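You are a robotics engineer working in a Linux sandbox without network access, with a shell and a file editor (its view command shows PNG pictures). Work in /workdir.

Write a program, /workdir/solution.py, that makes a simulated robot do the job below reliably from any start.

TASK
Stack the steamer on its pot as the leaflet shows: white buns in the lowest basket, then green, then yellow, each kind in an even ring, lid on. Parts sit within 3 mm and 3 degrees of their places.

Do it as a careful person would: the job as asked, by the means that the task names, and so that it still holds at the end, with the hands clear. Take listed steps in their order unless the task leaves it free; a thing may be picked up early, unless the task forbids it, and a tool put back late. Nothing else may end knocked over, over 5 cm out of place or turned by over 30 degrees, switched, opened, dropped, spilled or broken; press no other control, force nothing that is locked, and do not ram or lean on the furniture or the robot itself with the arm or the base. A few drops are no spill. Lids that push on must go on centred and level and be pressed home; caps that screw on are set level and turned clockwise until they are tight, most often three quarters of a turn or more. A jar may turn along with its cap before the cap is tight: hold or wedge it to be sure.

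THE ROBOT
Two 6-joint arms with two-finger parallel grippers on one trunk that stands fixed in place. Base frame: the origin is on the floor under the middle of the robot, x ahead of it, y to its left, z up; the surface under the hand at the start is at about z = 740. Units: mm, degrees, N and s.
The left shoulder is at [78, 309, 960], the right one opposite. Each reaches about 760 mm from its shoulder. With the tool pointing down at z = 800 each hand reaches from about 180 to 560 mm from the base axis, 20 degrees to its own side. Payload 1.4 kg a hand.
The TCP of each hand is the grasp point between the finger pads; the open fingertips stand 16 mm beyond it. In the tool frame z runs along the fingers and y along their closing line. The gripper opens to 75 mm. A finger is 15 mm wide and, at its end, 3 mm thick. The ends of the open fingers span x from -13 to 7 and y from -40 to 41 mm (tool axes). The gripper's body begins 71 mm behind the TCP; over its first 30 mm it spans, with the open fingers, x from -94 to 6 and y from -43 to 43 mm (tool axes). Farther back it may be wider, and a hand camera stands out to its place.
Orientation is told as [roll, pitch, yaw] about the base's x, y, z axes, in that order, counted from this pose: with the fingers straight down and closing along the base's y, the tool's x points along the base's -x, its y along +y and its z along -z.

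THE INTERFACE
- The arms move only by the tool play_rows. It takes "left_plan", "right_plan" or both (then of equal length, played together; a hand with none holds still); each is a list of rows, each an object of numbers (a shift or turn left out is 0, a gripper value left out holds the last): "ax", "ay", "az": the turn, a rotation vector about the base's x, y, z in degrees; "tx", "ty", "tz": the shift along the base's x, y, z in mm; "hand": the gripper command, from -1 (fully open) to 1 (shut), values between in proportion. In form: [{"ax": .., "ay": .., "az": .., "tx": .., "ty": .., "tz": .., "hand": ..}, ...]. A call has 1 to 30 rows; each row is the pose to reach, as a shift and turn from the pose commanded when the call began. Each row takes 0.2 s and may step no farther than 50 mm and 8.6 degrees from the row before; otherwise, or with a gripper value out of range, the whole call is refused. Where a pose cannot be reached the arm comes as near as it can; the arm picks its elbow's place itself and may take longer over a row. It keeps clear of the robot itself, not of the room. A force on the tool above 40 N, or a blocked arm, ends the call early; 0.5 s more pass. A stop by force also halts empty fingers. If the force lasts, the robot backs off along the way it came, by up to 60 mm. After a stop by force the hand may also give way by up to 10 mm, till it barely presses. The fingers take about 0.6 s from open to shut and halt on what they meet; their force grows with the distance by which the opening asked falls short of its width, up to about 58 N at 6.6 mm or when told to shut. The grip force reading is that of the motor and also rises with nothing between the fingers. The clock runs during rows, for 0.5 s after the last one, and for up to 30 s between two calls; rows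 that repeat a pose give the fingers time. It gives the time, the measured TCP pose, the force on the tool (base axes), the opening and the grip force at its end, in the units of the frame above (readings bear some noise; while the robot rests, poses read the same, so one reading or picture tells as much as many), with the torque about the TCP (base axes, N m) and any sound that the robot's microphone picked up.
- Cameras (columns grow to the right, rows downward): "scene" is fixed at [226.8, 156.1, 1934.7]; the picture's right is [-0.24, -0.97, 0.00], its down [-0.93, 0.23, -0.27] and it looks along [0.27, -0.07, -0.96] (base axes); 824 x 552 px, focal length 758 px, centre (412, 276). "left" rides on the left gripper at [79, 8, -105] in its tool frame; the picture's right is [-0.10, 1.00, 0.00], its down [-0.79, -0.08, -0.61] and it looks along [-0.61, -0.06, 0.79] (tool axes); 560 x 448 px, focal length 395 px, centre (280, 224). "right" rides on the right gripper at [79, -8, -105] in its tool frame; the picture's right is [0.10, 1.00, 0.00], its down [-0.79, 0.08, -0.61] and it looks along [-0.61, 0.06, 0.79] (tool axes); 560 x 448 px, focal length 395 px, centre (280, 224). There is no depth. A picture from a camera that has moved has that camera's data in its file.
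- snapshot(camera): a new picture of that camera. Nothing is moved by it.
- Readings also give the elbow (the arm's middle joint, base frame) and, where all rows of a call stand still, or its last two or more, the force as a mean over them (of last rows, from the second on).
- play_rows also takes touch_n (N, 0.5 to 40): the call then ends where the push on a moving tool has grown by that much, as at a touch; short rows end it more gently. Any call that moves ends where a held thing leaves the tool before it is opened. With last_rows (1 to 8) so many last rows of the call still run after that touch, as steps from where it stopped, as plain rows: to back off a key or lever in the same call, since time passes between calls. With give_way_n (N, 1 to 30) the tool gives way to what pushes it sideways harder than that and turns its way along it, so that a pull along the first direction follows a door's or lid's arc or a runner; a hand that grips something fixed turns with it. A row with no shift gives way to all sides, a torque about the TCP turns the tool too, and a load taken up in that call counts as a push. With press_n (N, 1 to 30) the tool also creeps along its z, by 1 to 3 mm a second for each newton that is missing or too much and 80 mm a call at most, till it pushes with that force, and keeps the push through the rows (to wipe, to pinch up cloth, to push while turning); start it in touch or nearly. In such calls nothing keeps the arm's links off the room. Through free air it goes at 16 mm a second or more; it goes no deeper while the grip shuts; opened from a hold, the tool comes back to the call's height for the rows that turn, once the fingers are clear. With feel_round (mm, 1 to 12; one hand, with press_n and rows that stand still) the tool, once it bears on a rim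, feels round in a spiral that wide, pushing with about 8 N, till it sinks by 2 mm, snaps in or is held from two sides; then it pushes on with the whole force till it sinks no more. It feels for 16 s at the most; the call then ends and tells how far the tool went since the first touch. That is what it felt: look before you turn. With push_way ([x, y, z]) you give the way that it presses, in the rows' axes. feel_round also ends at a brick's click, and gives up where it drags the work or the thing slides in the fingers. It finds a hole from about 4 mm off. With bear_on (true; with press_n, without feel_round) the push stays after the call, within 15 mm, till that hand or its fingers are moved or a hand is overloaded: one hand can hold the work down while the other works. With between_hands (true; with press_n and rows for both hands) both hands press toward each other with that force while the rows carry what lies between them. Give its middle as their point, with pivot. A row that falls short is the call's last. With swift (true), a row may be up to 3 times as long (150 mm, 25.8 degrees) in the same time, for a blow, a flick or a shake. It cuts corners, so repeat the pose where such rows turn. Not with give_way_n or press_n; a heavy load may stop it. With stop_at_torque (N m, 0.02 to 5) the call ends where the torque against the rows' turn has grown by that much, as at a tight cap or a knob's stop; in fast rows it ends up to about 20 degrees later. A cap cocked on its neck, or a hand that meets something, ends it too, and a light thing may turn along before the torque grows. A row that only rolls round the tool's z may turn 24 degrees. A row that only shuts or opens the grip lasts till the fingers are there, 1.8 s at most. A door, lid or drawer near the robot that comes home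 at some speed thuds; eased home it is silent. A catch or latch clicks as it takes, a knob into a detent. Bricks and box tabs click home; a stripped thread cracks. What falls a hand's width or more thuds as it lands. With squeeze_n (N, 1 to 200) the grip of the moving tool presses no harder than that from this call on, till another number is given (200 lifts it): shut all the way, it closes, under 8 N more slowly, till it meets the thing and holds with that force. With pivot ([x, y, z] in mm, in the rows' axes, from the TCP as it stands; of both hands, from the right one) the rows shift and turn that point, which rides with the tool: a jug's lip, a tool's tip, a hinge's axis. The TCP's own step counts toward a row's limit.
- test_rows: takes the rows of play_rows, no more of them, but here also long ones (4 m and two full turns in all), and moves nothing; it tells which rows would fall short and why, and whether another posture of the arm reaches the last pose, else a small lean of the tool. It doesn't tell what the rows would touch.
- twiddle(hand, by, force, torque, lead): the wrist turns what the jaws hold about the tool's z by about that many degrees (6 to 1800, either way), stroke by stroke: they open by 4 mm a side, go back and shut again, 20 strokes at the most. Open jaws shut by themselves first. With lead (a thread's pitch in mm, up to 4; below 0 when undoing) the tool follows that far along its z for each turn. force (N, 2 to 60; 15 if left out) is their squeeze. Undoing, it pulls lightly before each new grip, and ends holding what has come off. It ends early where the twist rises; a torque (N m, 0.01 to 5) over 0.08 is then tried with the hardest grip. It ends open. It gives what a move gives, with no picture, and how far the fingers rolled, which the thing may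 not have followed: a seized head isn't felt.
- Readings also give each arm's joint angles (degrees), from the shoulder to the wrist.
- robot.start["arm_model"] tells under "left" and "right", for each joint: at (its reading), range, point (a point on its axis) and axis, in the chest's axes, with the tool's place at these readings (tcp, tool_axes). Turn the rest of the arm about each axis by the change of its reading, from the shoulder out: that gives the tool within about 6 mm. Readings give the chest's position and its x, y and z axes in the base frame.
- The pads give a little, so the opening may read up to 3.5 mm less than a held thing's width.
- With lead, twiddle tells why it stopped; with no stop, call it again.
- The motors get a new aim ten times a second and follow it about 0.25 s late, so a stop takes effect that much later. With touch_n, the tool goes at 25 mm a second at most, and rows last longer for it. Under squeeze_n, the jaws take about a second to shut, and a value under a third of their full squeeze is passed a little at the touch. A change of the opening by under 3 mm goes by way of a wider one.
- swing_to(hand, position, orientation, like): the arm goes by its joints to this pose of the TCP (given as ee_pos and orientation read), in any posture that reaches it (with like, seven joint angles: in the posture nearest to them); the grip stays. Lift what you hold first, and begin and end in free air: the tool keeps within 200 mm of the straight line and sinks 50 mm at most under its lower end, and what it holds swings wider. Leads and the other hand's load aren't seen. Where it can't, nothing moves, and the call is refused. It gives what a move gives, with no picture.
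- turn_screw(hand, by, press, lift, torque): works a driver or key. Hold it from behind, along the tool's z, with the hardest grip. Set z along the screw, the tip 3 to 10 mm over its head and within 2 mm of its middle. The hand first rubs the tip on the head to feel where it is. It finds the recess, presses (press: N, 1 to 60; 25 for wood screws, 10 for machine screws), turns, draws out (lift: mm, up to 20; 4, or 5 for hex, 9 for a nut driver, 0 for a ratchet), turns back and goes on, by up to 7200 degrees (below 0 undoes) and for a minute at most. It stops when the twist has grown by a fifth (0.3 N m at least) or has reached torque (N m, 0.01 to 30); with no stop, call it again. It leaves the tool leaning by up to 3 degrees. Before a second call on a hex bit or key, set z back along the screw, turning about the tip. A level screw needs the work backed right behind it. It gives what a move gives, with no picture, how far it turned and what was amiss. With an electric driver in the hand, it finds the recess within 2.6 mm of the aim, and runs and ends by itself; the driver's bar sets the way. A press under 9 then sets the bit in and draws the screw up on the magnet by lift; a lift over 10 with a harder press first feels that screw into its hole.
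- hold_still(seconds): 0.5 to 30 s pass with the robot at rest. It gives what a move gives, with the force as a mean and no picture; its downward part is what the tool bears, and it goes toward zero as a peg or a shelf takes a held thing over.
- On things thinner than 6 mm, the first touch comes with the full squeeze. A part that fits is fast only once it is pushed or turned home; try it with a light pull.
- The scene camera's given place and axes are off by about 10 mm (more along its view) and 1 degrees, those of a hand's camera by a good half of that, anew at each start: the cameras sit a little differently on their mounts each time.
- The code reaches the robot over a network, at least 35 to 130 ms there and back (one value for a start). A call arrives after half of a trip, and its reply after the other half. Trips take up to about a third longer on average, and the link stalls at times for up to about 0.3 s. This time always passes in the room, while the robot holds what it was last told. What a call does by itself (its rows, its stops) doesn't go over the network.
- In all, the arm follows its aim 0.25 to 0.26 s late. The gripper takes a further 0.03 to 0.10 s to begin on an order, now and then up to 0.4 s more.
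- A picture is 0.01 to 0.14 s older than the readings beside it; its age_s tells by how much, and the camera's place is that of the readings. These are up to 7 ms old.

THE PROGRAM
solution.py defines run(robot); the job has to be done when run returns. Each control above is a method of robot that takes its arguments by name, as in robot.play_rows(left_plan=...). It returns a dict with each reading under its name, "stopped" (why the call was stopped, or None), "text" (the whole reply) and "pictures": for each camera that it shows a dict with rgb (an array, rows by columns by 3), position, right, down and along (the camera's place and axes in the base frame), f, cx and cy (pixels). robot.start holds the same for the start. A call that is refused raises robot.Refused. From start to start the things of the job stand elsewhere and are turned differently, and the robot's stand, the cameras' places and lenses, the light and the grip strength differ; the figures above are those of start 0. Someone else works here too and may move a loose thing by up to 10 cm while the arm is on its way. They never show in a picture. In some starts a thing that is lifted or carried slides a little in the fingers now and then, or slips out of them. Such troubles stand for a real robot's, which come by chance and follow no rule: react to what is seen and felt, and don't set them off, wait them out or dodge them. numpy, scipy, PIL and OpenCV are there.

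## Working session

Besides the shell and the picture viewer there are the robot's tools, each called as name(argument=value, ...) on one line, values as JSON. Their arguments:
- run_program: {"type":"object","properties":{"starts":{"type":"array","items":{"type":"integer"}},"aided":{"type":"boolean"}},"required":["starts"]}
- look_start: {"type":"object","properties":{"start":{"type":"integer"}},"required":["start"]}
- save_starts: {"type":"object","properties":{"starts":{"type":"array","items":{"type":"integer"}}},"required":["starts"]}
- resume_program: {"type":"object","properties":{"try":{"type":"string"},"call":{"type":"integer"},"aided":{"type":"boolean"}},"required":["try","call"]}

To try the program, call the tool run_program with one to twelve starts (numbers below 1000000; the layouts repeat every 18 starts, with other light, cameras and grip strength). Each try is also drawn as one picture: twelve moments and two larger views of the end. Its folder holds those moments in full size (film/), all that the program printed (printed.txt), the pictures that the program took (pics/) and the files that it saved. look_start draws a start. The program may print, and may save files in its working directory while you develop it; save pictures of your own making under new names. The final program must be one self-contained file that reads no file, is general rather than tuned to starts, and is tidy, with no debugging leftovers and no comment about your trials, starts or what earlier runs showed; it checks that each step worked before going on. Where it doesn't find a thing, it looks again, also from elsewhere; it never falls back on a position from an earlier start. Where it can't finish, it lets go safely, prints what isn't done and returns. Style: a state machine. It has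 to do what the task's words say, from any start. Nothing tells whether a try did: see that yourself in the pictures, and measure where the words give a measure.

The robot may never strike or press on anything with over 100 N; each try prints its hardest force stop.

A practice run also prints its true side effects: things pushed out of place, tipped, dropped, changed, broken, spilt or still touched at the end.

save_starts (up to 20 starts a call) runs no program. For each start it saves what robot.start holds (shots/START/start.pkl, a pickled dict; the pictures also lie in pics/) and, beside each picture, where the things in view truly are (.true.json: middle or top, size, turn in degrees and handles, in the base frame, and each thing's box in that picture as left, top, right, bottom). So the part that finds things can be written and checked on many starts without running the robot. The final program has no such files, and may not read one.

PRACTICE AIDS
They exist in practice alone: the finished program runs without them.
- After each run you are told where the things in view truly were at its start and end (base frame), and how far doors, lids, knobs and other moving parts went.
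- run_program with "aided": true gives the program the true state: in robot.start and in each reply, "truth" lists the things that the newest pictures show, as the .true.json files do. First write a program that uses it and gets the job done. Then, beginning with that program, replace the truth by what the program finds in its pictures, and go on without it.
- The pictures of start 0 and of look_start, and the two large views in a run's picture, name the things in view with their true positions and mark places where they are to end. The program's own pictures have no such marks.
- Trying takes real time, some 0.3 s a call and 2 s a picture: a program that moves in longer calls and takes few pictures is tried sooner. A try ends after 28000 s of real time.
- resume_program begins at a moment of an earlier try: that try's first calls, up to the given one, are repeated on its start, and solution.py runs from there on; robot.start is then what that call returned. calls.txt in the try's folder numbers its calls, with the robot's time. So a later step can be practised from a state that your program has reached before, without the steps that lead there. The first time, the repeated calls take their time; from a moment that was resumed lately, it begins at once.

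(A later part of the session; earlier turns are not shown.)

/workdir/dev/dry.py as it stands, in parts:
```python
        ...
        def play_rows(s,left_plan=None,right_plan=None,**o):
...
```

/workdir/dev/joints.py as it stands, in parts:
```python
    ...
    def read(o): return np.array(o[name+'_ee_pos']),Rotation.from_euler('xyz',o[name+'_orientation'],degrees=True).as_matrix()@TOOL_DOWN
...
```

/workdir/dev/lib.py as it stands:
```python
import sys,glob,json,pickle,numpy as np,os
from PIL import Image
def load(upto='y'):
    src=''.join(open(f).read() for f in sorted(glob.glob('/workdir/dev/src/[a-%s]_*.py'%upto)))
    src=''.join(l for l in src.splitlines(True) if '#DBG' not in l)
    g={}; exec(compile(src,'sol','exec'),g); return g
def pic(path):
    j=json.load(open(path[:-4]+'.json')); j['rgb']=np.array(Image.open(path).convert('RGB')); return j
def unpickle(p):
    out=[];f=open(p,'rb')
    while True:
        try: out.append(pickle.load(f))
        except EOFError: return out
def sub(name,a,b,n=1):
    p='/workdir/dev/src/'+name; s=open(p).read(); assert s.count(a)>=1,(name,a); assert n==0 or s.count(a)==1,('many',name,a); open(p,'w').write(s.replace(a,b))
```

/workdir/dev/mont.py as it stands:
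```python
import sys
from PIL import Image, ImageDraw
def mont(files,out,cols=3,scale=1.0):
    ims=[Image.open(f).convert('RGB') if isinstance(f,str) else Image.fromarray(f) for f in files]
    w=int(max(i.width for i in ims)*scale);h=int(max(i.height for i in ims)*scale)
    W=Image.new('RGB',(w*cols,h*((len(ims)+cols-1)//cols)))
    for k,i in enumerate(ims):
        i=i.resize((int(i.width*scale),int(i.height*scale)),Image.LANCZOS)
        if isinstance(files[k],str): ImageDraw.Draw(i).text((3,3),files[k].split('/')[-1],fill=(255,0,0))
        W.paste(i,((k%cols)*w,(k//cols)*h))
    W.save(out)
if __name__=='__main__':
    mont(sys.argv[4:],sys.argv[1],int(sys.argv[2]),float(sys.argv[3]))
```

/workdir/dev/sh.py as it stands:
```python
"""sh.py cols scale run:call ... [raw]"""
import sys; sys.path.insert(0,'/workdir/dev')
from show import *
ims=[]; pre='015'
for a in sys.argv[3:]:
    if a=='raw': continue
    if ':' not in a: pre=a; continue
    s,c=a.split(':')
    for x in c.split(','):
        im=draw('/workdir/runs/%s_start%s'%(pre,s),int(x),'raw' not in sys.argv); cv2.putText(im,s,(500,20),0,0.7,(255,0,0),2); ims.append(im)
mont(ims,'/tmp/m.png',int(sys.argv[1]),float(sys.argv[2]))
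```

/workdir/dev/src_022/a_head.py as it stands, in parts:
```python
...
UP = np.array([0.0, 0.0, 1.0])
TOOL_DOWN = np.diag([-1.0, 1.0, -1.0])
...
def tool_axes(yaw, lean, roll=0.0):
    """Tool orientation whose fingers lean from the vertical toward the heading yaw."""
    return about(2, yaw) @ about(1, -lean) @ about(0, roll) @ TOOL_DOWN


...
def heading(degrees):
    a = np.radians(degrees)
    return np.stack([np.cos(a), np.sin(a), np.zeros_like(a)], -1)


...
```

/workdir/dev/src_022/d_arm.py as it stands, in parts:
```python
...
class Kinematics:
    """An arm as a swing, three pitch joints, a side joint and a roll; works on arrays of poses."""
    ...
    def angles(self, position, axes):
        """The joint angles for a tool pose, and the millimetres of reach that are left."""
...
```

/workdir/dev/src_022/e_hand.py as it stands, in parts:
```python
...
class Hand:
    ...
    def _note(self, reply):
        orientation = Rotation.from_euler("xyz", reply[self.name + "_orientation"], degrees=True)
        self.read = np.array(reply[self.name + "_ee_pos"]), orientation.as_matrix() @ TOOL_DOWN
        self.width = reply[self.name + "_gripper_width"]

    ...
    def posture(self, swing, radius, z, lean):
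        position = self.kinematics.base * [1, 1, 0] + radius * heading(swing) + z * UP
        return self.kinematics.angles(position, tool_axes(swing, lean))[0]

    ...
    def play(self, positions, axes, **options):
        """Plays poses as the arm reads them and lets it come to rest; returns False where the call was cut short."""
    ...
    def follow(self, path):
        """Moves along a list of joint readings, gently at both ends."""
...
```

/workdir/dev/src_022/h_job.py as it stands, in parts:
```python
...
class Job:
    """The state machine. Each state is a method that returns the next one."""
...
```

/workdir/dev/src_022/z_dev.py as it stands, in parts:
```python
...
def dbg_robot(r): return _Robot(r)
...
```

```bash
cd /workdir; python3 - <<'EOF'
import sys; sys.path.insert(0,'dev')
from lib import *
np.set_printoptions(precision=0,suppress=True,linewidth=200)
C=unpickle('runs/022_start126/calls.pkl')
for i in range(183,192):
    n,k,o=C[i]
    print(i,n,o.get('t'),o.get('left_ee_pos'),o.get('left_orientation'),o.get('left_gripper_width'),o.get('stopped'))
    if i in(185,186):
        print(np.array([[r.get(c,0) for c in('tx','ty','tz','ax','ay','az')] for r in k['left_plan']])[:14]); print(o['text'][:900])
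EOF
python3 dev/sh.py 4 0.6 022 160:507,514,533,536 142:493,504 178:522,526 2>&1 | tail -3
```

```text
183 play_rows 316.9 [403.9, -235.0, 771.2] [-2.4, -46.8, -70.8] 32.5 None
184 play_rows 318.5 [404.1, -235.1, 806.9] [-2.5, -46.7, -70.8] 32.5 None
185 play_rows 321.2 [407.1, -217.5, 940.1] [-3.5, -44.9, -67.0] 16.6 stopped in row 9 (left hand): the held thing left the tool; the commanded pose is now the measured one
[[ -1.   2.   4.   0.   0.   0.]
 [ -1.   2.  31.   0.   0.   0.]
 [ -1.   3.  64.   0.   0.   0.]
 [ -0.   3.  85.   0.   0.   0.]
 [ -0.   3. 100.   0.   0.   0.]
 [ -0.   4. 113.   0.   0.   0.]
 [ -1.  16. 135.   1.   1.   2.]
 [ 10.  33. 130.   3.   4.   9.]
 [ 21.  51. 126.   4.   6.  15.]
 [ 31.  69. 123.   5.   9.  22.]
 [ 40.  88. 119.   7.  11.  29.]
 [ 49. 107. 117.   8.  13.  36.]
 [ 57. 126. 114.   9.  14.  43.]
 [ 65. 145. 112.   9.  16.  50.]]
t: 321.2
left_ee_pos: [407.1, -217.5, 940.1]
left_orientation: [-3.5, -44.9, -67.0]
left_wrist_force: [-4.6, 8.2, -2.5]
left_moment: [-0.08, -0.08, 0.13]
left_gripper_width: 16.6
left_gripper_force: 0.0
left_joint angles: [53.4, 56.9, 0.0, 38.2, 41.5, 76.9, -9.9]
left_elbow: [203.9, 105.5, 1103.0]
right_ee_pos: [238.6, -429.8, 1000.2]
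right_orientation: [0.0, 3.0, -35.7]
right_wrist_force: [-2.0, 0.8, -1.2]
right_moment: [0.01, 0.02, 0.01]
right_gripper_width: 75.1
right_gripper_force: 0.1
right_joint angles: [-36.0, 1.2, 0.0, 99.5, 82.4, 90.0, -0.2]
right_elbow: [80.2, -315.5, 1224.4]
left joints allow a turn about the tool's z of: [110.0, -130.0]
chest position: [0.1, 0.0, 960.0]
chest axes: [[1.0, 0.0, 0.0], [0.0, 1.0, 0.0], [0.0, 0.0, 1.0]]
heard: thud, thud, thud
stopped in row 9 (left hand): the held thing left the tool; the commanded pose is now the measured one
186 play_rows 323.6 [402.5, -235.4, 886.2] [-2.7, -47.0, -70.5] 0.0 None
[[ -1.  -2.   6.  -0.  -0.  -1.]
 [ -6.  -9.  11.  -1.  -1.  -3.]
 [ -2. -16. -14.  -1.  -1.  -3.]
 [ -2. -16. -26.  -1.  -1.  -3.]
 [ -2. -16. -40.  -1.  -1.  -3.]
 [ -2. -17. -54.  -1.  -1.  -3.]
 [ -2. -17. -60.  -1.  -1.  -3.]
 [ -2. -17. -60.  -1.  -1.  -3.]
 [ -2. -17. -60.  -1.  -1.  -3.]]
t: 323.6
left_ee_pos: [402.5, -235.4, 886.2]
left_orientation: [-2.7, -47.0, -70.5]
left_wrist_force: [1.2, -0.7, 0.3]
left_mean force: [0.99, -1.2, 1.7]
left_moment: [0.03, 0.01, 0.01]
left_gripper_width: 0.0
left_gripper_force: 22.9
left_joint angles: [54.4, 58.4, 0.0, 48.7, 27.6, 75.7, -11.2]
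left_elbow: [204.2, 98.6, 1097.9]
right_ee_pos: [238.3, -430.3, 1000.3]
right_orientation: [0.0, 3.0, -35.8]
right_wrist_force: [-0.2, 0.2, 0.0]
right_mean force: [-0.47, 0.31, -0.37]
right_moment: [0.05, 0.0, 0.02]
right_gripper_width: 75.1
right_gripper_force: 0.0
right_joint angles: [-36.1, 1.1, 0.0, 99.5, 82.4, 90.0, -0.3]
right_elbow: [81.9, -314.6, 1223.5]
left joints allow a turn about the tool's z of: [100.0, -130.0]
chest position: [0.1, 0.0, 960.0]
chest axes: [[1.0, 0.0, 0.0], [0.0, 1.0, 0.0], [0.0, 0.0, 1.0]]
187 play_rows 325.0 [402.4, -234.1, 892.0] [-2.9, -46.5, -70.4] 0.0 None
188 play_rows 326.2 [402.2, -234.6, 894.8] [-2.9, -46.8, -70.8] 74.4 None
189 play_rows 331.1 [477.1, 132.7, 959.7] [10.3, 5.9, -89.7] 74.4 None
190 snapshot None None None None None
191 play_rows 335.1 [477.1, 132.8, 959.8] [10.3, 5.9, -89.7] 74.4 None
```

View /workdir/runs/022_start126/film.png

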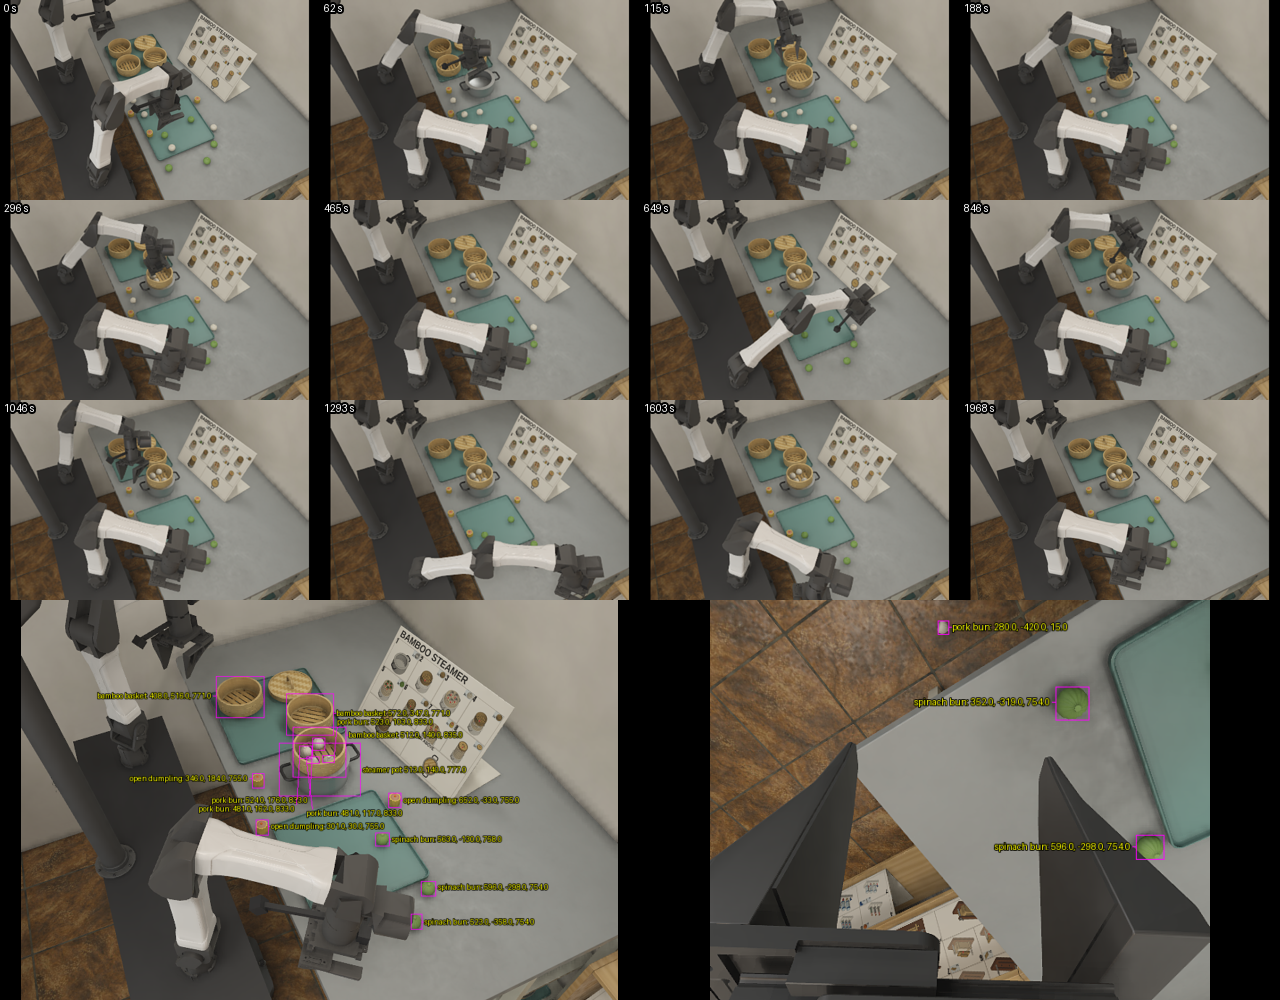

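```bash
cd /workdir; cat > dev/t96.py <<'EOF'
import sys; sys.path.insert(0,'/workdir/dev')
from lib import *
import re
np.set_printoptions(precision=0,suppress=True,linewidth=200)
runs=[r for r in sorted(glob.glob('/workdir/runs/0*_start*')) if os.path.exists(r+'/debug.txt') and os.path.exists(r+'/calls.pkl') and int(os.path.basename(r)[:3]) in (11,12,13,14,15,16,17,19,22)]
print(len(runs))
for r in runs:
    L=open(r+'/debug.txt').read().splitlines()
    ev=[i for i,l in enumerate(L) if 'left the tool' in l or 'slipped out' in l]
    if not ev: continue
    C=unpickle(r+'/calls.pkl'); last=-99
    for i in ev:
        c=int(L[i][1:].split()[0])
        if c-last<4: continue
        last=c
        ch=[l for l in L[:i] if 'CHOSEN' in l][-1].split(); hand,kind=ch[4],ch[5]
        st=[l for l in L[:i] if 'STATE' in l][-1].split()[-1]
        while hand+'_ee_pos' not in C[c][2]: c-=1
        p=np.array(C[c][2][hand+'_ee_pos'])
        name={'white':'pork bun','green':'spinach bun','yellow':'open dumpling','basket':'bamboo basket','lid':'bamboo lid'}[kind]
        before=[np.array(t['centre']) for cc in C[:c-1] for t in cc[2].get('truth',[]) if t['name']==name]
        new=None
        for cc in C[c+1:c+260]:
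            for t in cc[2].get('truth',[]):
                if t['name']==name and (not before or min(np.linalg.norm(b-t['centre']) for b in before)>3): new=np.array(t['centre']); break
            if new is not None: break
        print(os.path.basename(r),c,hand,kind,st,p,'->',new,None if new is None else round(float(np.hypot(*(new-p)[:2]))))
EOF
python3 dev/t96.py | head -70
```

```text
68
011_start4 227 right white carry [ 274. -110.  804.] -> [ 475. -346.  758.] 310
013_start26 166 left white carry [311. 186. 907.] -> [-597.   56.   17.] 917
015_start39 354 left green carry [ 471. -160.  972.] -> [634.   2. 753.] 229
015_start45 641 left lid recover [500. 513. 825.] -> None None
016_start66 700 left lid sight_stack [ 559.  466. 1024.] -> None None
017_start76 632 left yellow carry [ 478. -192.  920.] -> [ 497. -215.  759.] 30
017_start89 382 left green take [430. 266. 935.] -> [425. 263. 880.] 6
022_start126 185 left white carry [ 407. -218.  940.] -> [ 366. -458.   15.] 244
022_start135 691 right yellow carry [343. -25. 810.] -> [ 449. -217.  759.] 220
022_start136 528 left green take [521. 221. 937.] -> [524. 231. 880.] 10
022_start178 536 right green take [ 747. -188.  784.] -> [ 702. -215.  753.] 52
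```

View /tmp/m.png

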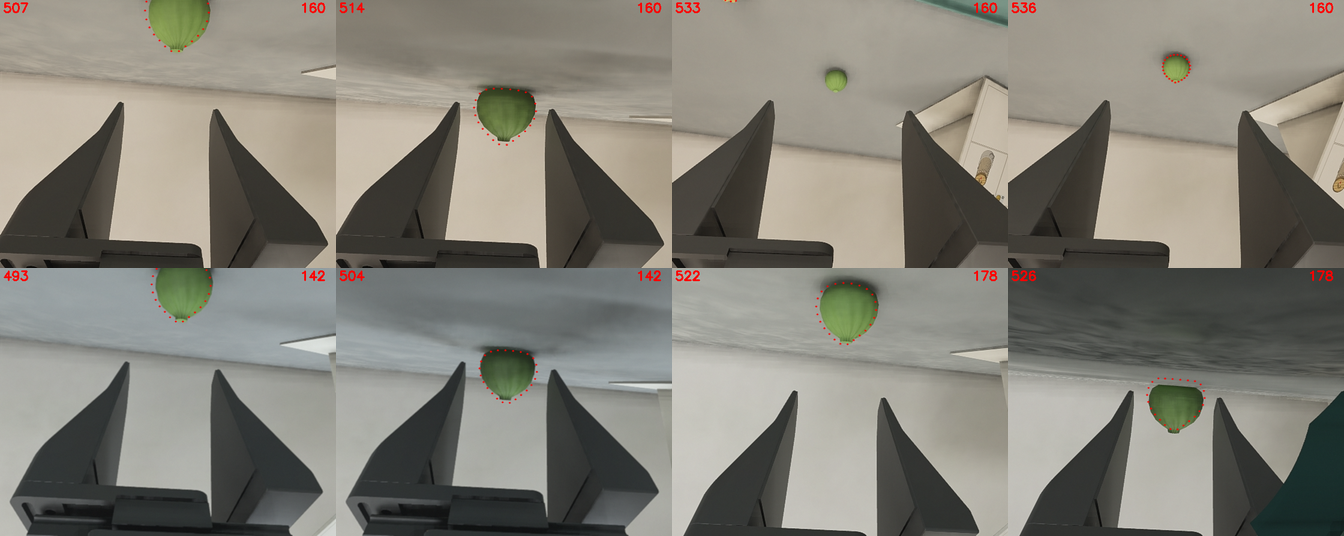

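```bash
cd /workdir; cat > dev/t97.py <<'EOF'
from show import *
np.set_printoptions(precision=1,suppress=True,linewidth=200)
for k,a,b in ((160,511,525),(142,502,515),(178,525,537)):
    C=unpickle('/workdir/runs/022_start%d/calls.pkl'%k); S=C[0][2]
    kin=Kinematics(S['arm_model']['right'],np.array(S['chest position']))
    cmd=(np.array(S['right_ee_pos']),Rotation.from_euler('xyz',S['right_orientation'],degrees=True).as_matrix()@TOOL_DOWN)
    print(k,[j['range'] for j in S['arm_model']['right']['joints']] if 'joints' in S['arm_model']['right'] else '')
    for i,(n,kw,o) in enumerate(C):
        if n=='play_rows' and 'right_plan' in kw:
            r=kw['right_plan'][-1]; rd=(np.array(o['right_ee_pos']),Rotation.from_euler('xyz',o['right_orientation'],degrees=True).as_matrix()@TOOL_DOWN)
            if i>=a and i<b:
                print(i,o['t'],len(kw['right_plan']),np.array([r.get(c,0) for c in('tx','ty','tz','ay')]),kw.get('squeeze_n'),rd[0],np.array(o['right_joint angles'])[[1,3,4]],'F',o['right_wrist_force'],'w',o['right_gripper_width'],[l for l in o['text'].splitlines() if ':' not in l or 'reach' in l or 'stop' in l])
EOF
cd dev; python3 t97.py | cut -c1-220
```

```text
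160 
511 936.7 4 [ 0.2  0.2  2.3 -0.1] None [ 747.5 -185.3  754.4] [86.9 26.1 14. ] F [2.8, 1.3, -1.2] w 50.1 []
512 938.0 4 [ 0.2  0.   1.3 -0.1] None [ 746.7 -185.   752.6] [86.8 26.9 13.5] F [-0.5, 0.6, -0.5] w 50.1 []
513 939.4 4 [ 0.4 -0.2  2.6 -0.1] None [ 748.3 -185.   755.5] [88.1 23.5 15.7] F [4.6, 0.2, -0.9] w 50.1 []
515 940.9 4 [ 2.9  0.4  1.2 -0.3] None [ 749.3 -184.9  755.6] [89.2 21.2 16.7] F [5.2, 1.8, -0.7] w 50.1 []
516 942.3 4 [ 0.3 -0.1  0.5 -0.1] None [ 749.3 -184.9  755.5] [89.2 21.3 16.7] F [4.5, 1.0, -2.0] w 50.1 []
517 943.6 4 [ 0.3 -0.1  0.6 -0.1] None [ 750.8 -184.7  758.2] [89.8 19.5 17.5] F [2.2, 0.5, -0.4] w 50.1 []
518 945.0 4 [-0.5 -0.2 -1.3  0.2] None [ 748.7 -185.1  755. ] [87.8 24.2 14.9] F [1.7, -0.3, -2.0] w 50.1 []
519 946.3 4 [ 0.  -0.1  1.   0. ] None [ 749.2 -185.5  754.9] [88.8 22.3 16. ] F [8.4, 1.1, -3.1] w 50.1 []
520 947.7 4 [ 0.1  0.3  1.  -0.1] None [ 748.4 -185.3  754.2] [88.5 22.9 15.7] F [-0.9, -0.9, 0.9] w 50.1 []
521 949.0 4 [ 0.4  0.1  1.5 -0.1] None [ 750.  -184.9  757.2] [89.6 20.2 17.2] F [0.6, 0.2, -0.9] w 50.1 []
522 950.4 4 [ 0.1 -0.  -0.6  0. ] None [ 750.  -184.9  757.2] [89.5 20.2 17.2] F [0.7, 0.2, -0.9] w 50.1 []
523 954.2 1 [0 0 0 0] 6.0 [ 752.8 -183.7  764.5] [87.3 24.  14.4] F [7.0, 1.5, -2.0] w 0.0 []
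524 955.9 6 [-1.1 -0.7 40.   0. ] None [ 743.7 -186.4  781.9] [82.5 28.2 17.6] F [-5.3, -1.4, -1.8] w 0.0 []
142 
502 949.8 4 [-1.7 -0.4 -3.8  0.5] None [ 741.8 -186.   752.6] [84.9 29.6 14. ] F [-2.6, -0.5, 0.2] w 50.3 []
503 951.2 4 [ 0.2 -0.2  1.1 -0. ] None [ 743.7 -186.2  755.4] [85.9 27.  15.5] F [0.2, -0.3, -0.1] w 50.3 []
505 952.8 4 [ 2.1 -0.1 -0.8 -0. ] None [ 743.7 -188.5  750.3] [88.7 22.1 18.4] F [10.1, 2.8, -3.5] w 50.3 []
506 954.2 4 [ 1.2  1.7  2.7 -0.4] None [ 748.1 -184.4  760. ] [87.5 23.2 16.9] F [-5.0, -0.9, 0.4] w 50.3 []
507 955.6 4 [-1.9 -1.2 -4.1  0.6] None [ 744.3 -185.5  751.9] [86.9 25.7 15.7] F [-6.6, -0.5, 0.8] w 50.3 []
508 957.0 4 [ 0.1 -0.6  1.6  0. ] None [ 745.2 -186.1  755.2] [86.5 26.1 15.6] F [-2.5, -1.0, 0.5] w 50.3 []
509 958.4 4 [-0.8 -0.2 -0.7  0.2] None [ 744.1 -186.3  754.5] [87.2 24.3 17.2] F [0.5, 0.8, -0.7] w 50.3 []
510 959.8 4 [ 0.5  0.1 -0.2 -0.2] None [ 742.4 -186.7  748.8] [89.4 20.6 19.6] F [5.0, 0.7, -0.8] w 50.3 []
511 961.2 4 [ 2.6  0.5  3.8 -0.8] None [ 745.8 -185.5  754.8] [87.6 23.8 16.9] F [-1.3, -0.6, -0.8] w 50.3 []
512 962.6 4 [-0.3 -0.4 -0.4  0.1] None [ 745.8 -185.5  754.9] [87.6 23.8 16.9] F [-0.6, -0.3, 1.2] w 50.3 []
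513 964.8 1 [0 0 0 0] 6.0 [ 750.4 -185.7  763. ] [87.9 22.  17.1] F [8.0, 0.9, 0.8] w 29.9 []
514 966.6 6 [-0.1 -0.3 40.   0. ] None [ 745.7 -186.2  789.5] [85.5 19.8 23.4] F [3.5, 1.5, -1.4] w 29.9 []
178 
525 944.9 4 [ 0.9  0.3 -5.1 -0.3] None [ 749.7 -185.6  755.8] [85.9 28.2 12.1] F [13.5, 1.5, -3.1] w 50.3 []
527 946.3 4 [1.4 0.5 0.3 0.3] None [ 750.9 -184.8  751.3] [90.  20.7 16.1] F [5.7, 0.2, 2.7] w 50.3 []
528 947.7 4 [ 0.4 -0.3  2.6 -0.1] None [ 748.4 -185.8  748.8] [90.7 19.1 18. ] F [4.5, 0.4, 0.4] w 50.3 []
529 949.1 4 [ 2.4  0.4  4.3 -0.8] None [ 751.3 -185.2  755.4] [88.9 21.9 15.7] F [2.4, -0.2, -0.2] w 50.3 []
530 950.5 4 [-0.2 -0.1 -0.3  0.1] None [ 752.8 -185.6  759.2] [89.5 20.1 16.8] F [5.0, 1.4, -0.1] w 50.3 []
531 951.9 4 [-0.8  0.3 -3.   0.2] None [ 750.2 -185.4  754.8] [87.7 24.6 14.3] F [-9.3, -1.8, 1.6] w 50.3 []
532 953.3 4 [-0.2 -0.1  0.2  0.1] None [ 752.5 -184.7  757.2] [90.5 18.4 17.7] F [2.8, -0.1, -0.6] w 50.3 []
533 954.7 4 [-0.2 -0.3 -1.6  0.1] None [ 749.2 -185.8  750.5] [88.9 22.8 15.6] F [-4.8, -0.9, 0.0] w 50.3 []
534 956.1 4 [ 1.3  0.3  3.2 -0.4] None [ 753.1 -185.3  757.7] [90.4 18.6 17.4] F [3.5, -0.2, -1.2] w 50.3 []
535 958.2 1 [0 0 0 0] 6.0 [ 754.4 -185.   758.9] [89.1 21.4 15.2] F [-0.7, -0.9, 0.3] w 30.3 []
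536 960.0 6 [ 0.  -0.4 40.   0. ] None [ 746.9 -188.5  783.6] [85.3 21.7 21.4] F [-11.9, -1.0, 3.0] w 19.7 ['stopped in row 6 (right hand): the held thing left the tool; the commanded pose is now the measured one']
```

```bash
cd /workdir; cat dev/src/d_arm.py
```

```text
# ---------------------------------------------------------------- the arms

class Kinematics:
    """An arm as a swing, three pitch joints, a side joint and a roll; works on arrays of poses."""

    def __init__(self, model, chest):
        used = [0, 1, 3, 4, 5, 6]
        points = np.array(model["point"])[used] + chest
        axes = unit(np.array(model["axis"])[used])
        tool = Rotation.from_matrix(np.array(model["tool_axes"]).T).as_matrix()
        tcp = np.array(model["tcp"]) + chest
        wrist = points[4] + axes[4] * ((points[5] - points[4]) @ axes[4])
        self.base = np.r_[points[0, :2], points[1, 2]]
        self.shoulder = np.linalg.norm(points[1] - self.base)
        self.links = np.linalg.norm(np.diff(np.vstack([points[1:4], wrist]), axis=0), axis=1)
        self.tcp = (tcp - wrist) @ tool
        angles = self.angles(tcp, tool)[0]
        swung = about(2, angles[0])
        own = [UP] + [swung[:, 1]] * 3 + [swung @ about(1, angles[1:4].sum())[:, 0], tool[:, 2]]
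        travel = np.array(model["range"])[used] - np.array(model["at"])[used, None]
        self.limits = np.sort(angles[:, None] + np.sign((axes * own).sum(1))[:, None] * travel)
        self.limits += [2.0, -2.0]
        self.limits[2] = ELBOW_RANGE

    def angles(self, position, axes):
        """The joint angles for a tool pose, and the millimetres of reach that are left."""
        wrist = position - axes @ self.tcp - self.base
        swing = np.degrees(np.arctan2(wrist[..., 1], wrist[..., 0]))
        local = about(2, -swing) @ axes
        pitch = np.arctan2(local[..., 0, 2], local[..., 2, 2]) % (2 * np.pi)
        upper, fore, last = self.links
        out = np.hypot(wrist[..., 0], wrist[..., 1]) - self.shoulder - last * np.sin(pitch)
        up = wrist[..., 2] - last * np.cos(pitch)
        span = np.hypot(out, up)
        bend = np.arccos(np.clip((span ** 2 - upper ** 2 - fore ** 2) / (2 * upper * fore), -1, 1))
        lift = np.arctan2(out, up) - np.arctan2(fore * np.sin(bend), upper + fore * np.cos(bend))
        others = [lift, bend, pitch - lift - bend, -np.arcsin(local[..., 1, 2]),
                  np.arctan2(local[..., 1, 0], local[..., 1, 1])]
        return np.stack([swing] + [np.degrees(a) for a in others], -1), upper + fore - span

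    def reaches(self, positions, axes):
        angles = self.angles(positions, axes)[0]
        return ((angles > self.limits[:, 0] - 1.5) & (angles < self.limits[:, 1] + 1.5)).all(-1)

    def chain(self, angles):
        """Shoulder, elbow, forearm's end, wrist and TCP, with the tool's axes."""
        swung = about(2, angles[..., 0])
        points = [self.base + self.shoulder * swung[..., 0]]
        for k, length in enumerate(self.links):
            link = swung @ about(1, angles[..., 1:k + 2].sum(-1))
            points.append(points[-1] + length * link[..., 2])
        axes = link @ about(0, angles[..., 4]) @ about(2, angles[..., 5])
        return np.stack(points + [points[-1] + axes @ self.tcp], -2), axes

    def weights(self, angles):
        """The torques of the arm's own weight on the pitch and side joints, in N m."""
        points, axes = self.chain(angles)
        shoulder, elbow, end, wrist, _ = np.moveaxis(points, -2, 0)
        middles = [(shoulder + elbow) / 2, (elbow + end) / 2, wrist, wrist + 75 * axes[..., 2]]
        swung = about(2, angles[..., 0])
        side = (swung @ about(1, angles[..., 1:4].sum(-1)))[..., 0]
        joints = [(shoulder, swung[..., 1]), (elbow, swung[..., 1]), (end, swung[..., 1]), (wrist, side)]
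        return np.stack([sum((np.cross(middle - point, -0.0098 * mass * UP) * axis).sum(-1)
                             for middle, mass in list(zip(middles, LINK_MASSES))[k:])
                         for k, (point, axis) in enumerate(joints)], -1)


class Belief:
    """A Kalman filter over the arms' errors and the places of the things."""

    def __init__(self):
        self.mean, self.cov = np.zeros(0), np.zeros((0, 0))

    def add(self, mean, spread):
        indices = len(self.mean) + np.arange(len(mean))
        self.mean, self.cov = np.r_[self.mean, mean], np.pad(self.cov, (0, len(mean)))
        self.loosen(indices, spread)
        return indices

    def loosen(self, indices, spread):
        self.cov[indices, indices] += np.square(spread)

    def fade(self, indices, kept, spread):
        """Forgets part of what is known of errors that wander."""
        self.mean[indices] *= kept
        self.cov[indices] *= kept[:, None]
        self.cov[:, indices] *= kept
        self.loosen(indices, spread * np.sqrt(1 - kept ** 2))

    def correct(self, indices, misfit, noise, gate=np.inf):
        """Takes in a measurement unless its surprise, which is returned, passes the gate.

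        misfit maps rows of the indexed values to rows of differences that should be zero.
        """
        start = values = self.mean[indices]
        nudges = np.vstack([np.zeros(len(indices)), 1e-3 * np.eye(len(indices))])
        for _ in range(2):
            rows = misfit(values + nudges)
            slopes = (rows[1:] - rows[0]).T / 1e-3
            error = rows[0] + slopes @ (start - values)
            shared = self.cov[:, indices] @ slopes.T
            weight = np.linalg.inv(slopes @ shared[indices] + noise)
            step = -shared @ weight @ error
            values = start + step[indices]
        surprise = float(error @ weight @ error)
        if surprise < gate:
            self.mean = self.mean + step
            self.cov = self.cov - shared @ weight @ shared.T
            self.cov = (self.cov + self.cov.T) / 2
        return surprise


class ArmModel:
    """Where a tool truly is, given its joint readings and the believed errors.

    The errors are joint offsets, their wandering part, sag per N m, the mount's
    tilt and shift, and a twist of the tool.
    """

    WANDER = np.array([0.07, 0.07, 0.09, 0.13, 0.13, 0.13])

    def __init__(self, kinematics, belief, angles):
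        self.kinematics, self.belief, self.angles_seen = kinematics, belief, angles
        self.indices = belief.add(np.r_[np.zeros(12), 0.1, 0.2, 0.7, 0.7, np.zeros(8)],
                                  np.r_[2.5, 2.5, 2.5, 3.5, 2.5, 2.5, self.WANDER, 0.1, 0.15, 0.5, 0.5,
                                        0.6, 1.0, 25, 25, 25, 0.6, 0.6, 0.6])
        read = kinematics.chain(angles)[0][-1]
        belief.correct(self.indices, lambda errors: self.tool(angles, errors)[0] - read, 12.0 ** 2 * np.eye(3))

    def arrive(self, angles):
        self.belief.fade(self.indices[6:12], np.exp(-(abs(angles - self.angles_seen) + 0.3) / 15), self.WANDER)
        self.angles_seen = angles

    def doubt(self):
        self.belief.loosen(self.indices[6:12], 3 * self.WANDER)

    @staticmethod
    def _frames(errors):
        return (about(0, errors[..., 16]) @ about(1, errors[..., 17]),
                about(0, errors[..., 21]) @ about(1, errors[..., 22]) @ about(2, errors[..., 23]))

    def links(self, angles, errors=None):
        """The true points of the chain and the true axes of the tool."""
        errors = self.belief.mean[self.indices] if errors is None else errors
        true = angles + errors[..., :6] + errors[..., 6:12]
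        true[..., 1:5] += errors[..., 12:16] * self.kinematics.weights(angles)
        points, axes = self.kinematics.chain(true)
        (tilt, twist), base = self._frames(errors), self.kinematics.base
        return base + (points - base) @ np.swapaxes(tilt, -1, -2) + errors[..., None, 18:21], tilt @ axes @ twist

    def tool(self, angles, errors=None):
        points, axes = self.links(angles, errors)
        return points[..., -1, :], axes

    def solve(self, position, axes):
        """The readings at which the tool truly has a pose, and the room left to reach and joint limits."""
        errors, kinematics = self.belief.mean[self.indices], self.kinematics
        tilt, twist = self._frames(errors)
        true, spare = kinematics.angles(kinematics.base + (position - errors[18:21] - kinematics.base) @ tilt,
                                        tilt.T @ axes @ twist.T)
        sagged = true - errors[:6] - errors[6:12]
        angles = sagged.copy()
        for _ in range(2):
            angles[..., 1:5] = sagged[..., 1:5] - errors[12:16] * kinematics.weights(angles)
        room = np.minimum(angles - kinematics.limits[:, 0], kinematics.limits[:, 1] - angles)
        return angles, np.minimum(spare, room.min(-1))
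```

```bash
cd /workdir; cat dev/x_cam.py | head -60; cat dev/build.py
```

```text
def run(robot):
    np.set_printoptions(precision=1,suppress=True,linewidth=200)
    robot=dbg_robot(robot); job=Job(robot); job.survey(); job.use('right'); h=job.hand; w=job.world; f=open('cam.txt','w')
    t=min(w.of_kind('yellow'),key=lambda t:t.apart(np.array([651,-327,0])))
    print('mount',h.mount[0],'given',h.given_mount[0],file=f)
    for lean in (63,):
        axes=tool_axes(20,lean); p=t.middle-60*heading(20); z0=740-(axes@[79,-8,-105])[2]+24
        job.travel_to(np.r_[p[:2],z0+25],axes); job.look(); h.settle(np.r_[p[:2],z0],axes); job.look()
        for k in range(22):
            h.play((h.commanded[0]-2*UP)[None],h.commanded[1][None]); o=_CALLS[3]; s=''
            if k%2: s=''.join(x.kind[0] for x in job.look())
            P,R=h.pose
            print(k,'tcp %.1f'%P[2],tool_text(R),'fit %.1f nom %.1f'%((P+R@h.mount[0])[2]-740,(P+R@[79,-8,-105])[2]-740),'lag',h.commanded[0]-h.read[0],'F',o['right_wrist_force'],'M',o['right_moment'],s,file=f,flush=True)
            if o['right_wrist_force'][2]>22 or h.lag()>22: break
        h.slide(h.pose[0]+50*UP,axes)
import sys,glob,os
os.chdir('/workdir')
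final='final' in sys.argv
src=''.join(open(f).read() for f in sorted(glob.glob('dev/src/[a-y]_*.py')))
if final: src=''.join(l for l in src.splitlines(True) if '#DBG' not in l)
else:
    src+=open('dev/src/z_dev.py').read()
    for a in sys.argv[1:]: src+='\n'+open(a).read()
open('solution.py','w').write(src);compile(src,'solution.py','exec');print(len(src.splitlines()),'lines')
```

```bash
cd /workdir; cat > dev/x_wob.py <<'EOF'

def run(robot):
    np.set_printoptions(precision=1,suppress=True,linewidth=200)
    robot=dbg_robot(robot); job=Job(robot); h=job.hand=job.hands['right']; K=h.kinematics; f=open('wob.txt','w')
    a0=h.angles; a1=h.posture(0,420,960,30); a2=h.posture(0,640,850,54)
    h.follow(np.vstack([np.linspace(a0,a1,40),np.linspace(a1,a2,40)]))
    ax=tool_axes(0,54)
    def pos(spare):
        r=np.arange(600,760,0.02); P=K.base*[1,1,0]+r[:,None]*heading(0)+830*UP
        return P[np.argmin(abs(K.angles(P,np.broadcast_to(ax,(len(r),3,3)))[1]-spare))]
    def show(tag,o):
        h._note(o); print(tag,'t',o['t'],'lag',h.commanded[0]-h.read[0],'bend',h.angles[2].round(1),np.array(o['right_joint angles'])[[1,3,4]],'F',o['right_wrist_force'],o['stopped'],'reach' in o['text'],file=f,flush=True)
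    for spare in (12,5,2.5,1.2,0.5):
        p=pos(spare); print('spare',spare,p,K.angles(p,ax)[0],file=f)
        for q in (p+30*UP-12*heading(0),p+8*UP-2*heading(0),p):
            s=np.arange(1,4)[:,None]/3; h.play(h.commanded[0]+s*(q-h.commanded[0]),np.array([ax]*3))
        show('arr ',_CALLS[3])
        for k in range(6): show('hold',robot.hold_still(seconds=0.5))
        for k in range(4): show('rows',robot.play_rows(right_plan=[{}]))
        show('shut',robot.play_rows(right_plan=[{'hand':1}],squeeze_n=6))
        show('open',robot.play_rows(right_plan=[{'hand':-0.3}]))
        show('shut',robot.play_rows(right_plan=[{'hand':1}],squeeze_n=10))
        show('open',robot.play_rows(right_plan=[{'hand':-0.3}]))
EOF
python3 dev/build.py dev/x_wob.py
```

```text
2508 lines
```

run_program(starts=[160,142])

```text
start 160: the program ran to its end; ended at 125 s after 86 calls; force stops 0; side effects: none; picture: runs/023_start160/film.png
truly, at the start (base frame, mm): steamer pot middle [513.0, 90.0, 777.0], turned -90.0 degrees; bamboo basket middle [384.0, 291.0, 771.0], turned -89.0 degrees; pork bun middle [435.0, -129.0, 758.0], turned -42.0 degrees; pork bun middle [340.0, -361.0, 754.0], turned -142.0 degrees; pork bun middle [506.0, -100.0, 758.0], turned -113.0 degrees; pork bun middle [444.0, -281.0, 758.0], turned -91.0 degrees; pork bun middle [649.0, -90.0, 754.0], turned 169.0 degrees; bamboo basket middle [383.0, 457.0, 771.0], turned -64.0 degrees; spinach bun middle [328.0, 83.0, 754.0], turned -56.0 degrees; spinach bun middle [540.0, -452.0, 754.0], turned 148.0 degrees; spinach bun middle [387.0, -278.0, 758.0], turned 44.0 degrees; spinach bun middle [751.0, -192.0, 754.0], turned -45.0 degrees; spinach bun middle [561.0, -54.0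, 758.0], turned -87.0 degrees; bamboo basket middle [550.0, 292.0, 771.0], turned -39.0 degrees; open dumpling middle [651.0, -327.0, 755.0], turned -126.0 degrees; open dumpling middle [545.0, -212.0, 759.0], turned -65.0 degrees
truly, at the end (base frame, mm): steamer pot middle [513.0, 90.0, 777.0], turned -90.0 degrees; bamboo basket middle [384.0, 291.0, 771.0], turned -89.0 degrees; pork bun middle [435.0, -129.0, 758.0], turned -42.0 degrees; pork bun middle [506.0, -100.0, 758.0], turned -113.0 degrees; pork bun middle [444.0, -281.0, 758.0], turned -91.0 degrees; pork bun middle [649.0, -90.0, 754.0], turned 169.0 degrees; bamboo basket middle [383.0, 457.0, 771.0], turned -64.0 degrees; spinach bun middle [328.0, 83.0, 754.0], turned -56.0 degrees; spinach bun middle [540.0, -452.0, 754.0], turned 148.0 degrees; spinach bun middle [751.0, -192.0, 754.0], turned -45.0 degrees; spinach bun middle [561.0, -54.0, 758.0], turned -87.0 degrees; bamboo basket middle [550.0, 292.0, 771.0], turned -39.0 degrees; open dumpling middle [651.0, -327.0, 755.0], turned -126.0 degrees; open dumpling middle [545.0, -212.0, 759.0], turned -65.0 degrees; open dumpling middle [298.0, -84.0, 755.0], turned -27.0 degrees; open dumpling middle [463.0, -193.0, 759.0], turned -40.0 degrees

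start 142: the program ran to its end; ended at 129 s after 86 calls; force stops 0; side effects: none; picture: runs/023_start142/film.png
truly, at the start (base frame, mm): steamer pot middle [513.0, 90.0, 777.0], turned -90.0 degrees; bamboo basket middle [384.0, 291.0, 771.0], turned -89.0 degrees; pork bun middle [435.0, -129.0, 758.0], turned -42.0 degrees; pork bun middle [341.0, -361.0, 754.0], turned -142.0 degrees; pork bun middle [506.0, -100.0, 758.0], turned -113.0 degrees; pork bun middle [444.0, -281.0, 758.0], turned -91.0 degrees; pork bun middle [649.0, -90.0, 754.0], turned 169.0 degrees; bamboo basket middle [383.0, 457.0, 771.0], turned -64.0 degrees; spinach bun middle [328.0, 83.0, 754.0], turned -56.0 degrees; spinach bun middle [541.0, -452.0, 754.0], turned 148.0 degrees; spinach bun middle [387.0, -278.0, 758.0], turned 44.0 degrees; spinach bun middle [752.0, -192.0, 754.0], turned -45.0 degrees; spinach bun middle [561.0, -54.0, 758.0], turned -87.0 degrees; bamboo basket middle [550.0, 293.0, 771.0], turned -39.0 degrees; open dumpling middle [651.0, -327.0, 755.0], turned -126.0 degrees; open dumpling middle [545.0, -212.0, 759.0], turned -65.0 degrees
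truly, at the end (base frame, mm): steamer pot middle [513.0, 90.0, 777.0], turned -90.0 degrees; bamboo basket middle [384.0, 291.0, 771.0], turned -89.0 degrees; pork bun middle [435.0, -129.0, 758.0], turned -42.0 degrees; pork bun middle [341.0, -361.0, 754.0], turned -142.0 degrees; pork bun middle [506.0, -100.0, 758.0], turned -113.0 degrees; pork bun middle [444.0, -281.0, 758.0], turned -91.0 degrees; bamboo basket middle [383.0, 457.0, 771.0], turned -64.0 degrees; spinach bun middle [328.0, 83.0, 754.0], turned -56.0 degrees; spinach bun middle [541.0, -452.0, 754.0], turned 148.0 degrees; spinach bun middle [387.0, -278.0, 758.0], turned 44.0 degrees; spinach bun middle [752.0, -192.0, 754.0], turned -45.0 degrees; spinach bun middle [561.0, -54.0, 758.0], turned -87.0 degrees; bamboo basket middle [550.0, 293.0, 771.0], turned -39.0 degrees; open dumpling middle [651.0, -327.0, 755.0], turned -126.0 degrees; open dumpling middle [545.0, -212.0, 759.0], turned -65.0 degrees; open dumpling middle [298.0, -84.0, 755.0], turned -27.0 degrees
```

```bash
cd /workdir/runs; cut -c1-130 023_start160/wob.txt | head -82
```

```text
spare 12 [ 750.5 -300.1  830. ] [-0.  72.6 24.8 28.7 -0.  -0. ]
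arr  t 9.8 lag [ 0.4  1.3 -2.7] bend 25.3 [72.  39.1 14.8] F [-1.4, -0.6, 0.3] None False
hold t 10.9 lag [ 0.4  1.3 -2.6] bend 25.3 [72.  39.1 14.8] F [-0.5, 0.3, 0.1] None False
hold t 11.9 lag [ 0.4  1.3 -2.6] bend 25.3 [72.  39.1 14.8] F [-0.5, 0.2, 0.4] None False
hold t 13.0 lag [ 0.4  1.3 -2.5] bend 25.3 [72.  39.1 14.8] F [-0.7, 0.1, 0.6] None False
hold t 14.0 lag [ 0.4  1.3 -2.5] bend 25.3 [72.  39.1 14.8] F [-0.9, 0.1, 0.0] None False
hold t 15.1 lag [ 0.4  1.3 -2.5] bend 25.3 [72.  39.1 14.8] F [0.6, 0.8, 0.2] None False
hold t 16.1 lag [ 0.4  1.3 -2.4] bend 25.3 [72.  39.1 14.8] F [-0.8, -0.8, 0.0] None False
rows t 16.9 lag [ 0.4  1.2 -2.4] bend 25.3 [72.  39.1 14.8] F [-1.2, -0.1, 0.8] None False
rows t 17.6 lag [ 0.4  1.2 -2.4] bend 25.3 [72.  39.1 14.8] F [-1.5, 0.2, 0.8] None False
rows t 18.4 lag [ 0.4  1.2 -2.4] bend 25.3 [72.  39.1 14.8] F [0.3, 0.3, 0.7] None False
rows t 19.1 lag [ 0.4  1.2 -2.3] bend 25.3 [72.  39.1 14.8] F [-0.7, 0.2, 0.7] None False
shut t 24.3 lag [0.5 0.6 0.3] bend 26.0 [72.  39.8 14. ] F [2.2, 0.3, 0.4] None False
open t 25.4 lag [0.5 0.5 0.3] bend 25.7 [72.1 39.6 14.2] F [-1.6, -0.1, -0.6] None False
shut t 28.8 lag [0.3 0.3 0. ] bend 25.4 [72.1 39.5 14.2] F [-1.6, -0.1, 0.5] None False
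open t 30.1 lag [0.4 0.5 0. ] bend 25.5 [72.1 39.6 14.2] F [0.1, -0.4, 0.4] None False
spare 5 [ 757.5 -300.1  830. ] [-0.  76.9 16.  33.1 -0.  -0. ]
arr  t 35.4 lag [ 1.5  0.7 -2. ] bend 16.5 [76.3 30.2 19.8] F [-2.4, 0.6, 0.2] None False
hold t 36.4 lag [ 1.5  0.7 -2. ] bend 16.5 [76.3 30.2 19.8] F [-2.0, -0.1, 0.0] None False
hold t 37.5 lag [ 1.5  0.7 -2. ] bend 16.5 [76.3 30.2 19.8] F [-1.4, -0.2, 1.1] None False
hold t 38.5 lag [ 1.5  0.7 -2. ] bend 16.5 [76.4 30.2 19.8] F [-1.7, -0.4, 0.0] None False
hold t 39.6 lag [ 1.5  0.6 -2. ] bend 16.5 [76.4 30.2 19.8] F [-1.8, 0.1, 0.4] None False
hold t 40.6 lag [ 1.5  0.6 -2. ] bend 16.5 [76.4 30.2 19.8] F [-2.1, -0.1, 0.6] None False
hold t 41.7 lag [ 1.5  0.6 -2. ] bend 16.5 [76.4 30.2 19.7] F [-1.6, 0.1, 0.2] None False
rows t 42.4 lag [ 1.5  0.6 -2. ] bend 16.5 [76.4 30.2 19.7] F [-0.8, -0.2, 1.5] None False
rows t 43.2 lag [ 1.5  0.6 -2. ] bend 16.5 [76.4 30.2 19.7] F [-1.3, 0.4, -0.2] None False
rows t 43.9 lag [ 1.4  0.6 -2. ] bend 16.4 [76.4 30.2 19.7] F [-1.5, -0.6, -0.8] None False
rows t 44.7 lag [ 1.4  0.6 -2. ] bend 16.4 [76.4 30.2 19.7] F [-2.0, 0.1, 0.5] None False
shut t 48.2 lag [-0.2  1.   0.4] bend 15.8 [77.  29.6 19.4] F [7.4, -0.3, -1.0] None False
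open t 49.2 lag [0.7 1.  1.7] bend 16.8 [76.5 30.9 18.7] F [6.8, 0.0, -0.5] None False
shut t 52.7 lag [0.7 0.6 3.3] bend 16.0 [77.  30.2 19.1] F [8.8, 0.0, -0.4] None False
open t 54.2 lag [-0.7 -0.2 -1.9] bend 16.8 [76.5 30.5 18.6] F [11.3, 0.4, -2.7] None False
spare 2.5 [ 760.1 -300.1  830. ] [-0.  79.3 11.3 35.5 -0.  -0. ]
arr  t 59.5 lag [ 0.5  0.4 -2.8] bend 11.0 [78.7 25.4 21.9] F [0.4, -0.3, 1.2] None False
hold t 60.5 lag [ 0.5  0.4 -2.8] bend 11.0 [78.7 25.4 21.9] F [-0.8, 0.7, 0.9] None False
hold t 61.5 lag [ 0.5  0.4 -2.8] bend 11.0 [78.7 25.4 21.9] F [0.1, 0.3, 0.1] None False
hold t 62.6 lag [ 0.5  0.4 -2.7] bend 11.0 [78.7 25.4 21.9] F [0.3, 0.2, 0.0] None False
hold t 63.6 lag [ 0.5  0.4 -2.7] bend 11.0 [78.7 25.4 21.9] F [0.4, 0.4, 0.4] None False
hold t 64.7 lag [ 0.5  0.4 -2.6] bend 11.0 [78.7 25.4 21.9] F [0.5, 0.2, 0.3] None False
hold t 65.7 lag [ 0.5  0.3 -2.6] bend 11.0 [78.7 25.4 21.9] F [0.2, -0.1, 0.9] None False
rows t 66.5 lag [ 0.5  0.3 -2.6] bend 11.0 [78.7 25.4 21.9] F [0.8, 0.2, -0.8] None False
rows t 67.3 lag [ 0.5  0.3 -2.5] bend 11.0 [78.7 25.4 21.9] F [0.0, 0.4, 0.4] None False
rows t 68.0 lag [ 0.6  0.3 -2.5] bend 11.3 [78.7 25.4 21.9] F [-0.3, -0.2, 1.3] None False
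rows t 68.8 lag [ 0.6  0.3 -2.5] bend 11.3 [78.7 25.4 21.9] F [1.0, -0.6, 0.9] None False
shut t 72.3 lag [-0.   0.5  1. ] bend 8.9 [80.4 22.8 23.1] F [7.4, -0.3, -1.2] None False
open t 73.5 lag [-0.4  0.1 -0.5] bend 10.1 [79.6 24.2 22.2] F [-3.5, 0.0, -0.1] None False
shut t 76.8 lag [ 0.4  0.6 -1.7] bend 14.3 [77.8 27.7 20.1] F [-7.8, -1.3, 0.6] None False
open t 78.0 lag [1.4 0.3 2.5] bend 14.4 [77.8 28.6 19.6] F [-6.6, -0.6, -0.3] None False
spare 1.2 [ 761.4 -300.1  830. ] [-0.  81.   7.8 37.2 -0.  -0. ]
arr  t 83.2 lag [ 0.1  0.8 -7.7] bend 7.8 [80.  22.  23.8] F [4.3, 0.0, 1.0] None False
hold t 84.3 lag [ 0.2  0.8 -7.5] bend 8.1 [80.  22.  23.8] F [3.9, 0.9, 0.9] None False
hold t 85.4 lag [ 1.1  0.1 -3.2] bend 10.0 [79.7 23.4 22.9] F [2.2, 0.2, 0.0] None False
hold t 86.4 lag [ 1.2  0.3 -2.7] bend 9.5 [79.8 23.4 22.9] F [-1.0, -0.3, 0.1] None False
hold t 87.5 lag [ 1.2  0.3 -2.7] bend 9.5 [79.8 23.4 22.9] F [-0.4, -0.9, 0.0] None False
hold t 88.5 lag [ 1.2  0.3 -2.7] bend 9.5 [79.8 23.4 22.9] F [-0.4, 1.1, 0.3] None False
hold t 89.6 lag [ 1.2  0.3 -2.7] bend 9.5 [79.8 23.4 22.9] F [-0.8, 0.6, 0.3] None False
rows t 90.3 lag [ 1.   0.3 -2.7] bend 8.9 [79.8 23.4 22.9] F [-0.3, 0.1, -0.2] None False
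rows t 91.1 lag [ 1.   0.3 -2.7] bend 8.9 [79.8 23.4 22.9] F [0.1, -0.9, 0.1] None False
rows t 91.8 lag [ 1.   0.3 -2.7] bend 8.9 [79.8 23.4 22.9] F [-0.8, -0.2, 0.1] None False
rows t 92.6 lag [ 1.   0.3 -2.7] bend 8.9 [79.8 23.4 22.9] F [-0.5, 0.1, 1.5] None False
shut t 96.1 lag [2.2 0.3 3.1] bend 10.8 [79.7 24.6 22.1] F [-4.3, 0.3, 0.3] None False
open t 97.1 lag [ 0.4  0.  -0.3] bend 8.8 [80.6 22.2 23.2] F [5.0, -0.1, -0.8] None False
shut t 100.6 lag [ 0.4  0.2 -1. ] bend 9.6 [79.9 23.5 22.5] F [-0.5, -0.6, -0.6] None False
open t 101.6 lag [ 2.2 -1.   3.4] bend 11.6 [79.4 25.4 21.5] F [-12.9, -0.9, 1.0] None False
spare 0.5 [ 762.1 -300.1  830. ] [-0.  82.3  5.1 38.6 -0.  -0. ]
arr  t 106.8 lag [ 0.1  0.7 -1.9] bend 6.1 [81.2 20.6 24. ] F [1.3, 0.5, -0.6] None False
hold t 107.9 lag [ 0.2  0.7 -1.9] bend 6.5 [81.2 20.6 24. ] F [1.0, -0.5, 0.1] None False
hold t 108.9 lag [ 0.2  0.7 -1.8] bend 6.5 [81.2 20.6 24. ] F [1.0, -0.7, -0.3] None False
hold t 110.0 lag [ 0.2  0.7 -1.8] bend 6.5 [81.2 20.6 24. ] F [1.1, -1.6, 0.0] None False
hold t 111.0 lag [ 0.2  0.7 -1.7] bend 6.6 [81.2 20.6 24. ] F [1.8, 0.5, 0.2] None False
hold t 112.1 lag [ 0.2  0.7 -1.7] bend 6.6 [81.2 20.7 24. ] F [-0.2, -0.1, 0.0] None False
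hold t 113.1 lag [ 0.2  0.7 -1.7] bend 6.6 [81.2 20.7 24. ] F [1.1, -0.1, 0.2] None False
rows t 113.9 lag [ 0.2  0.7 -1.6] bend 6.6 [81.2 20.7 24. ] F [0.3, -0.4, -0.4] None False
rows t 114.7 lag [ 0.2  0.7 -1.6] bend 6.6 [81.2 20.7 24. ] F [1.3, 0.2, 0.4] None False
rows t 115.4 lag [ 0.3  0.7 -1.6] bend 7.0 [81.2 20.7 24. ] F [1.2, 0.4, -0.4] None False
rows t 116.2 lag [ 0.3  0.7 -1.6] bend 7.0 [81.2 20.7 24. ] F [1.4, 0.8, -0.5] None False
shut t 119.7 lag [1.2 0.4 3.3] bend 7.0 [81.3 21.4 23.6] F [-3.3, -0.6, -0.6] None False
open t 120.7 lag [1.1 0.7 3. ] bend 6.5 [81.3 21.4 23.6] F [-0.5, -0.8, 0.0] None False
shut t 124.2 lag [ -2.3   0.6 -10. ] bend 3.2 [81.5 18.7 24.9] F [-7.1, 0.0, 1.8] None False
open t 125.4 lag [1.8 1.  5.9] bend 6.2 [82.2 19.9 24.5] F [5.6, -0.1, -1.0] None False
```

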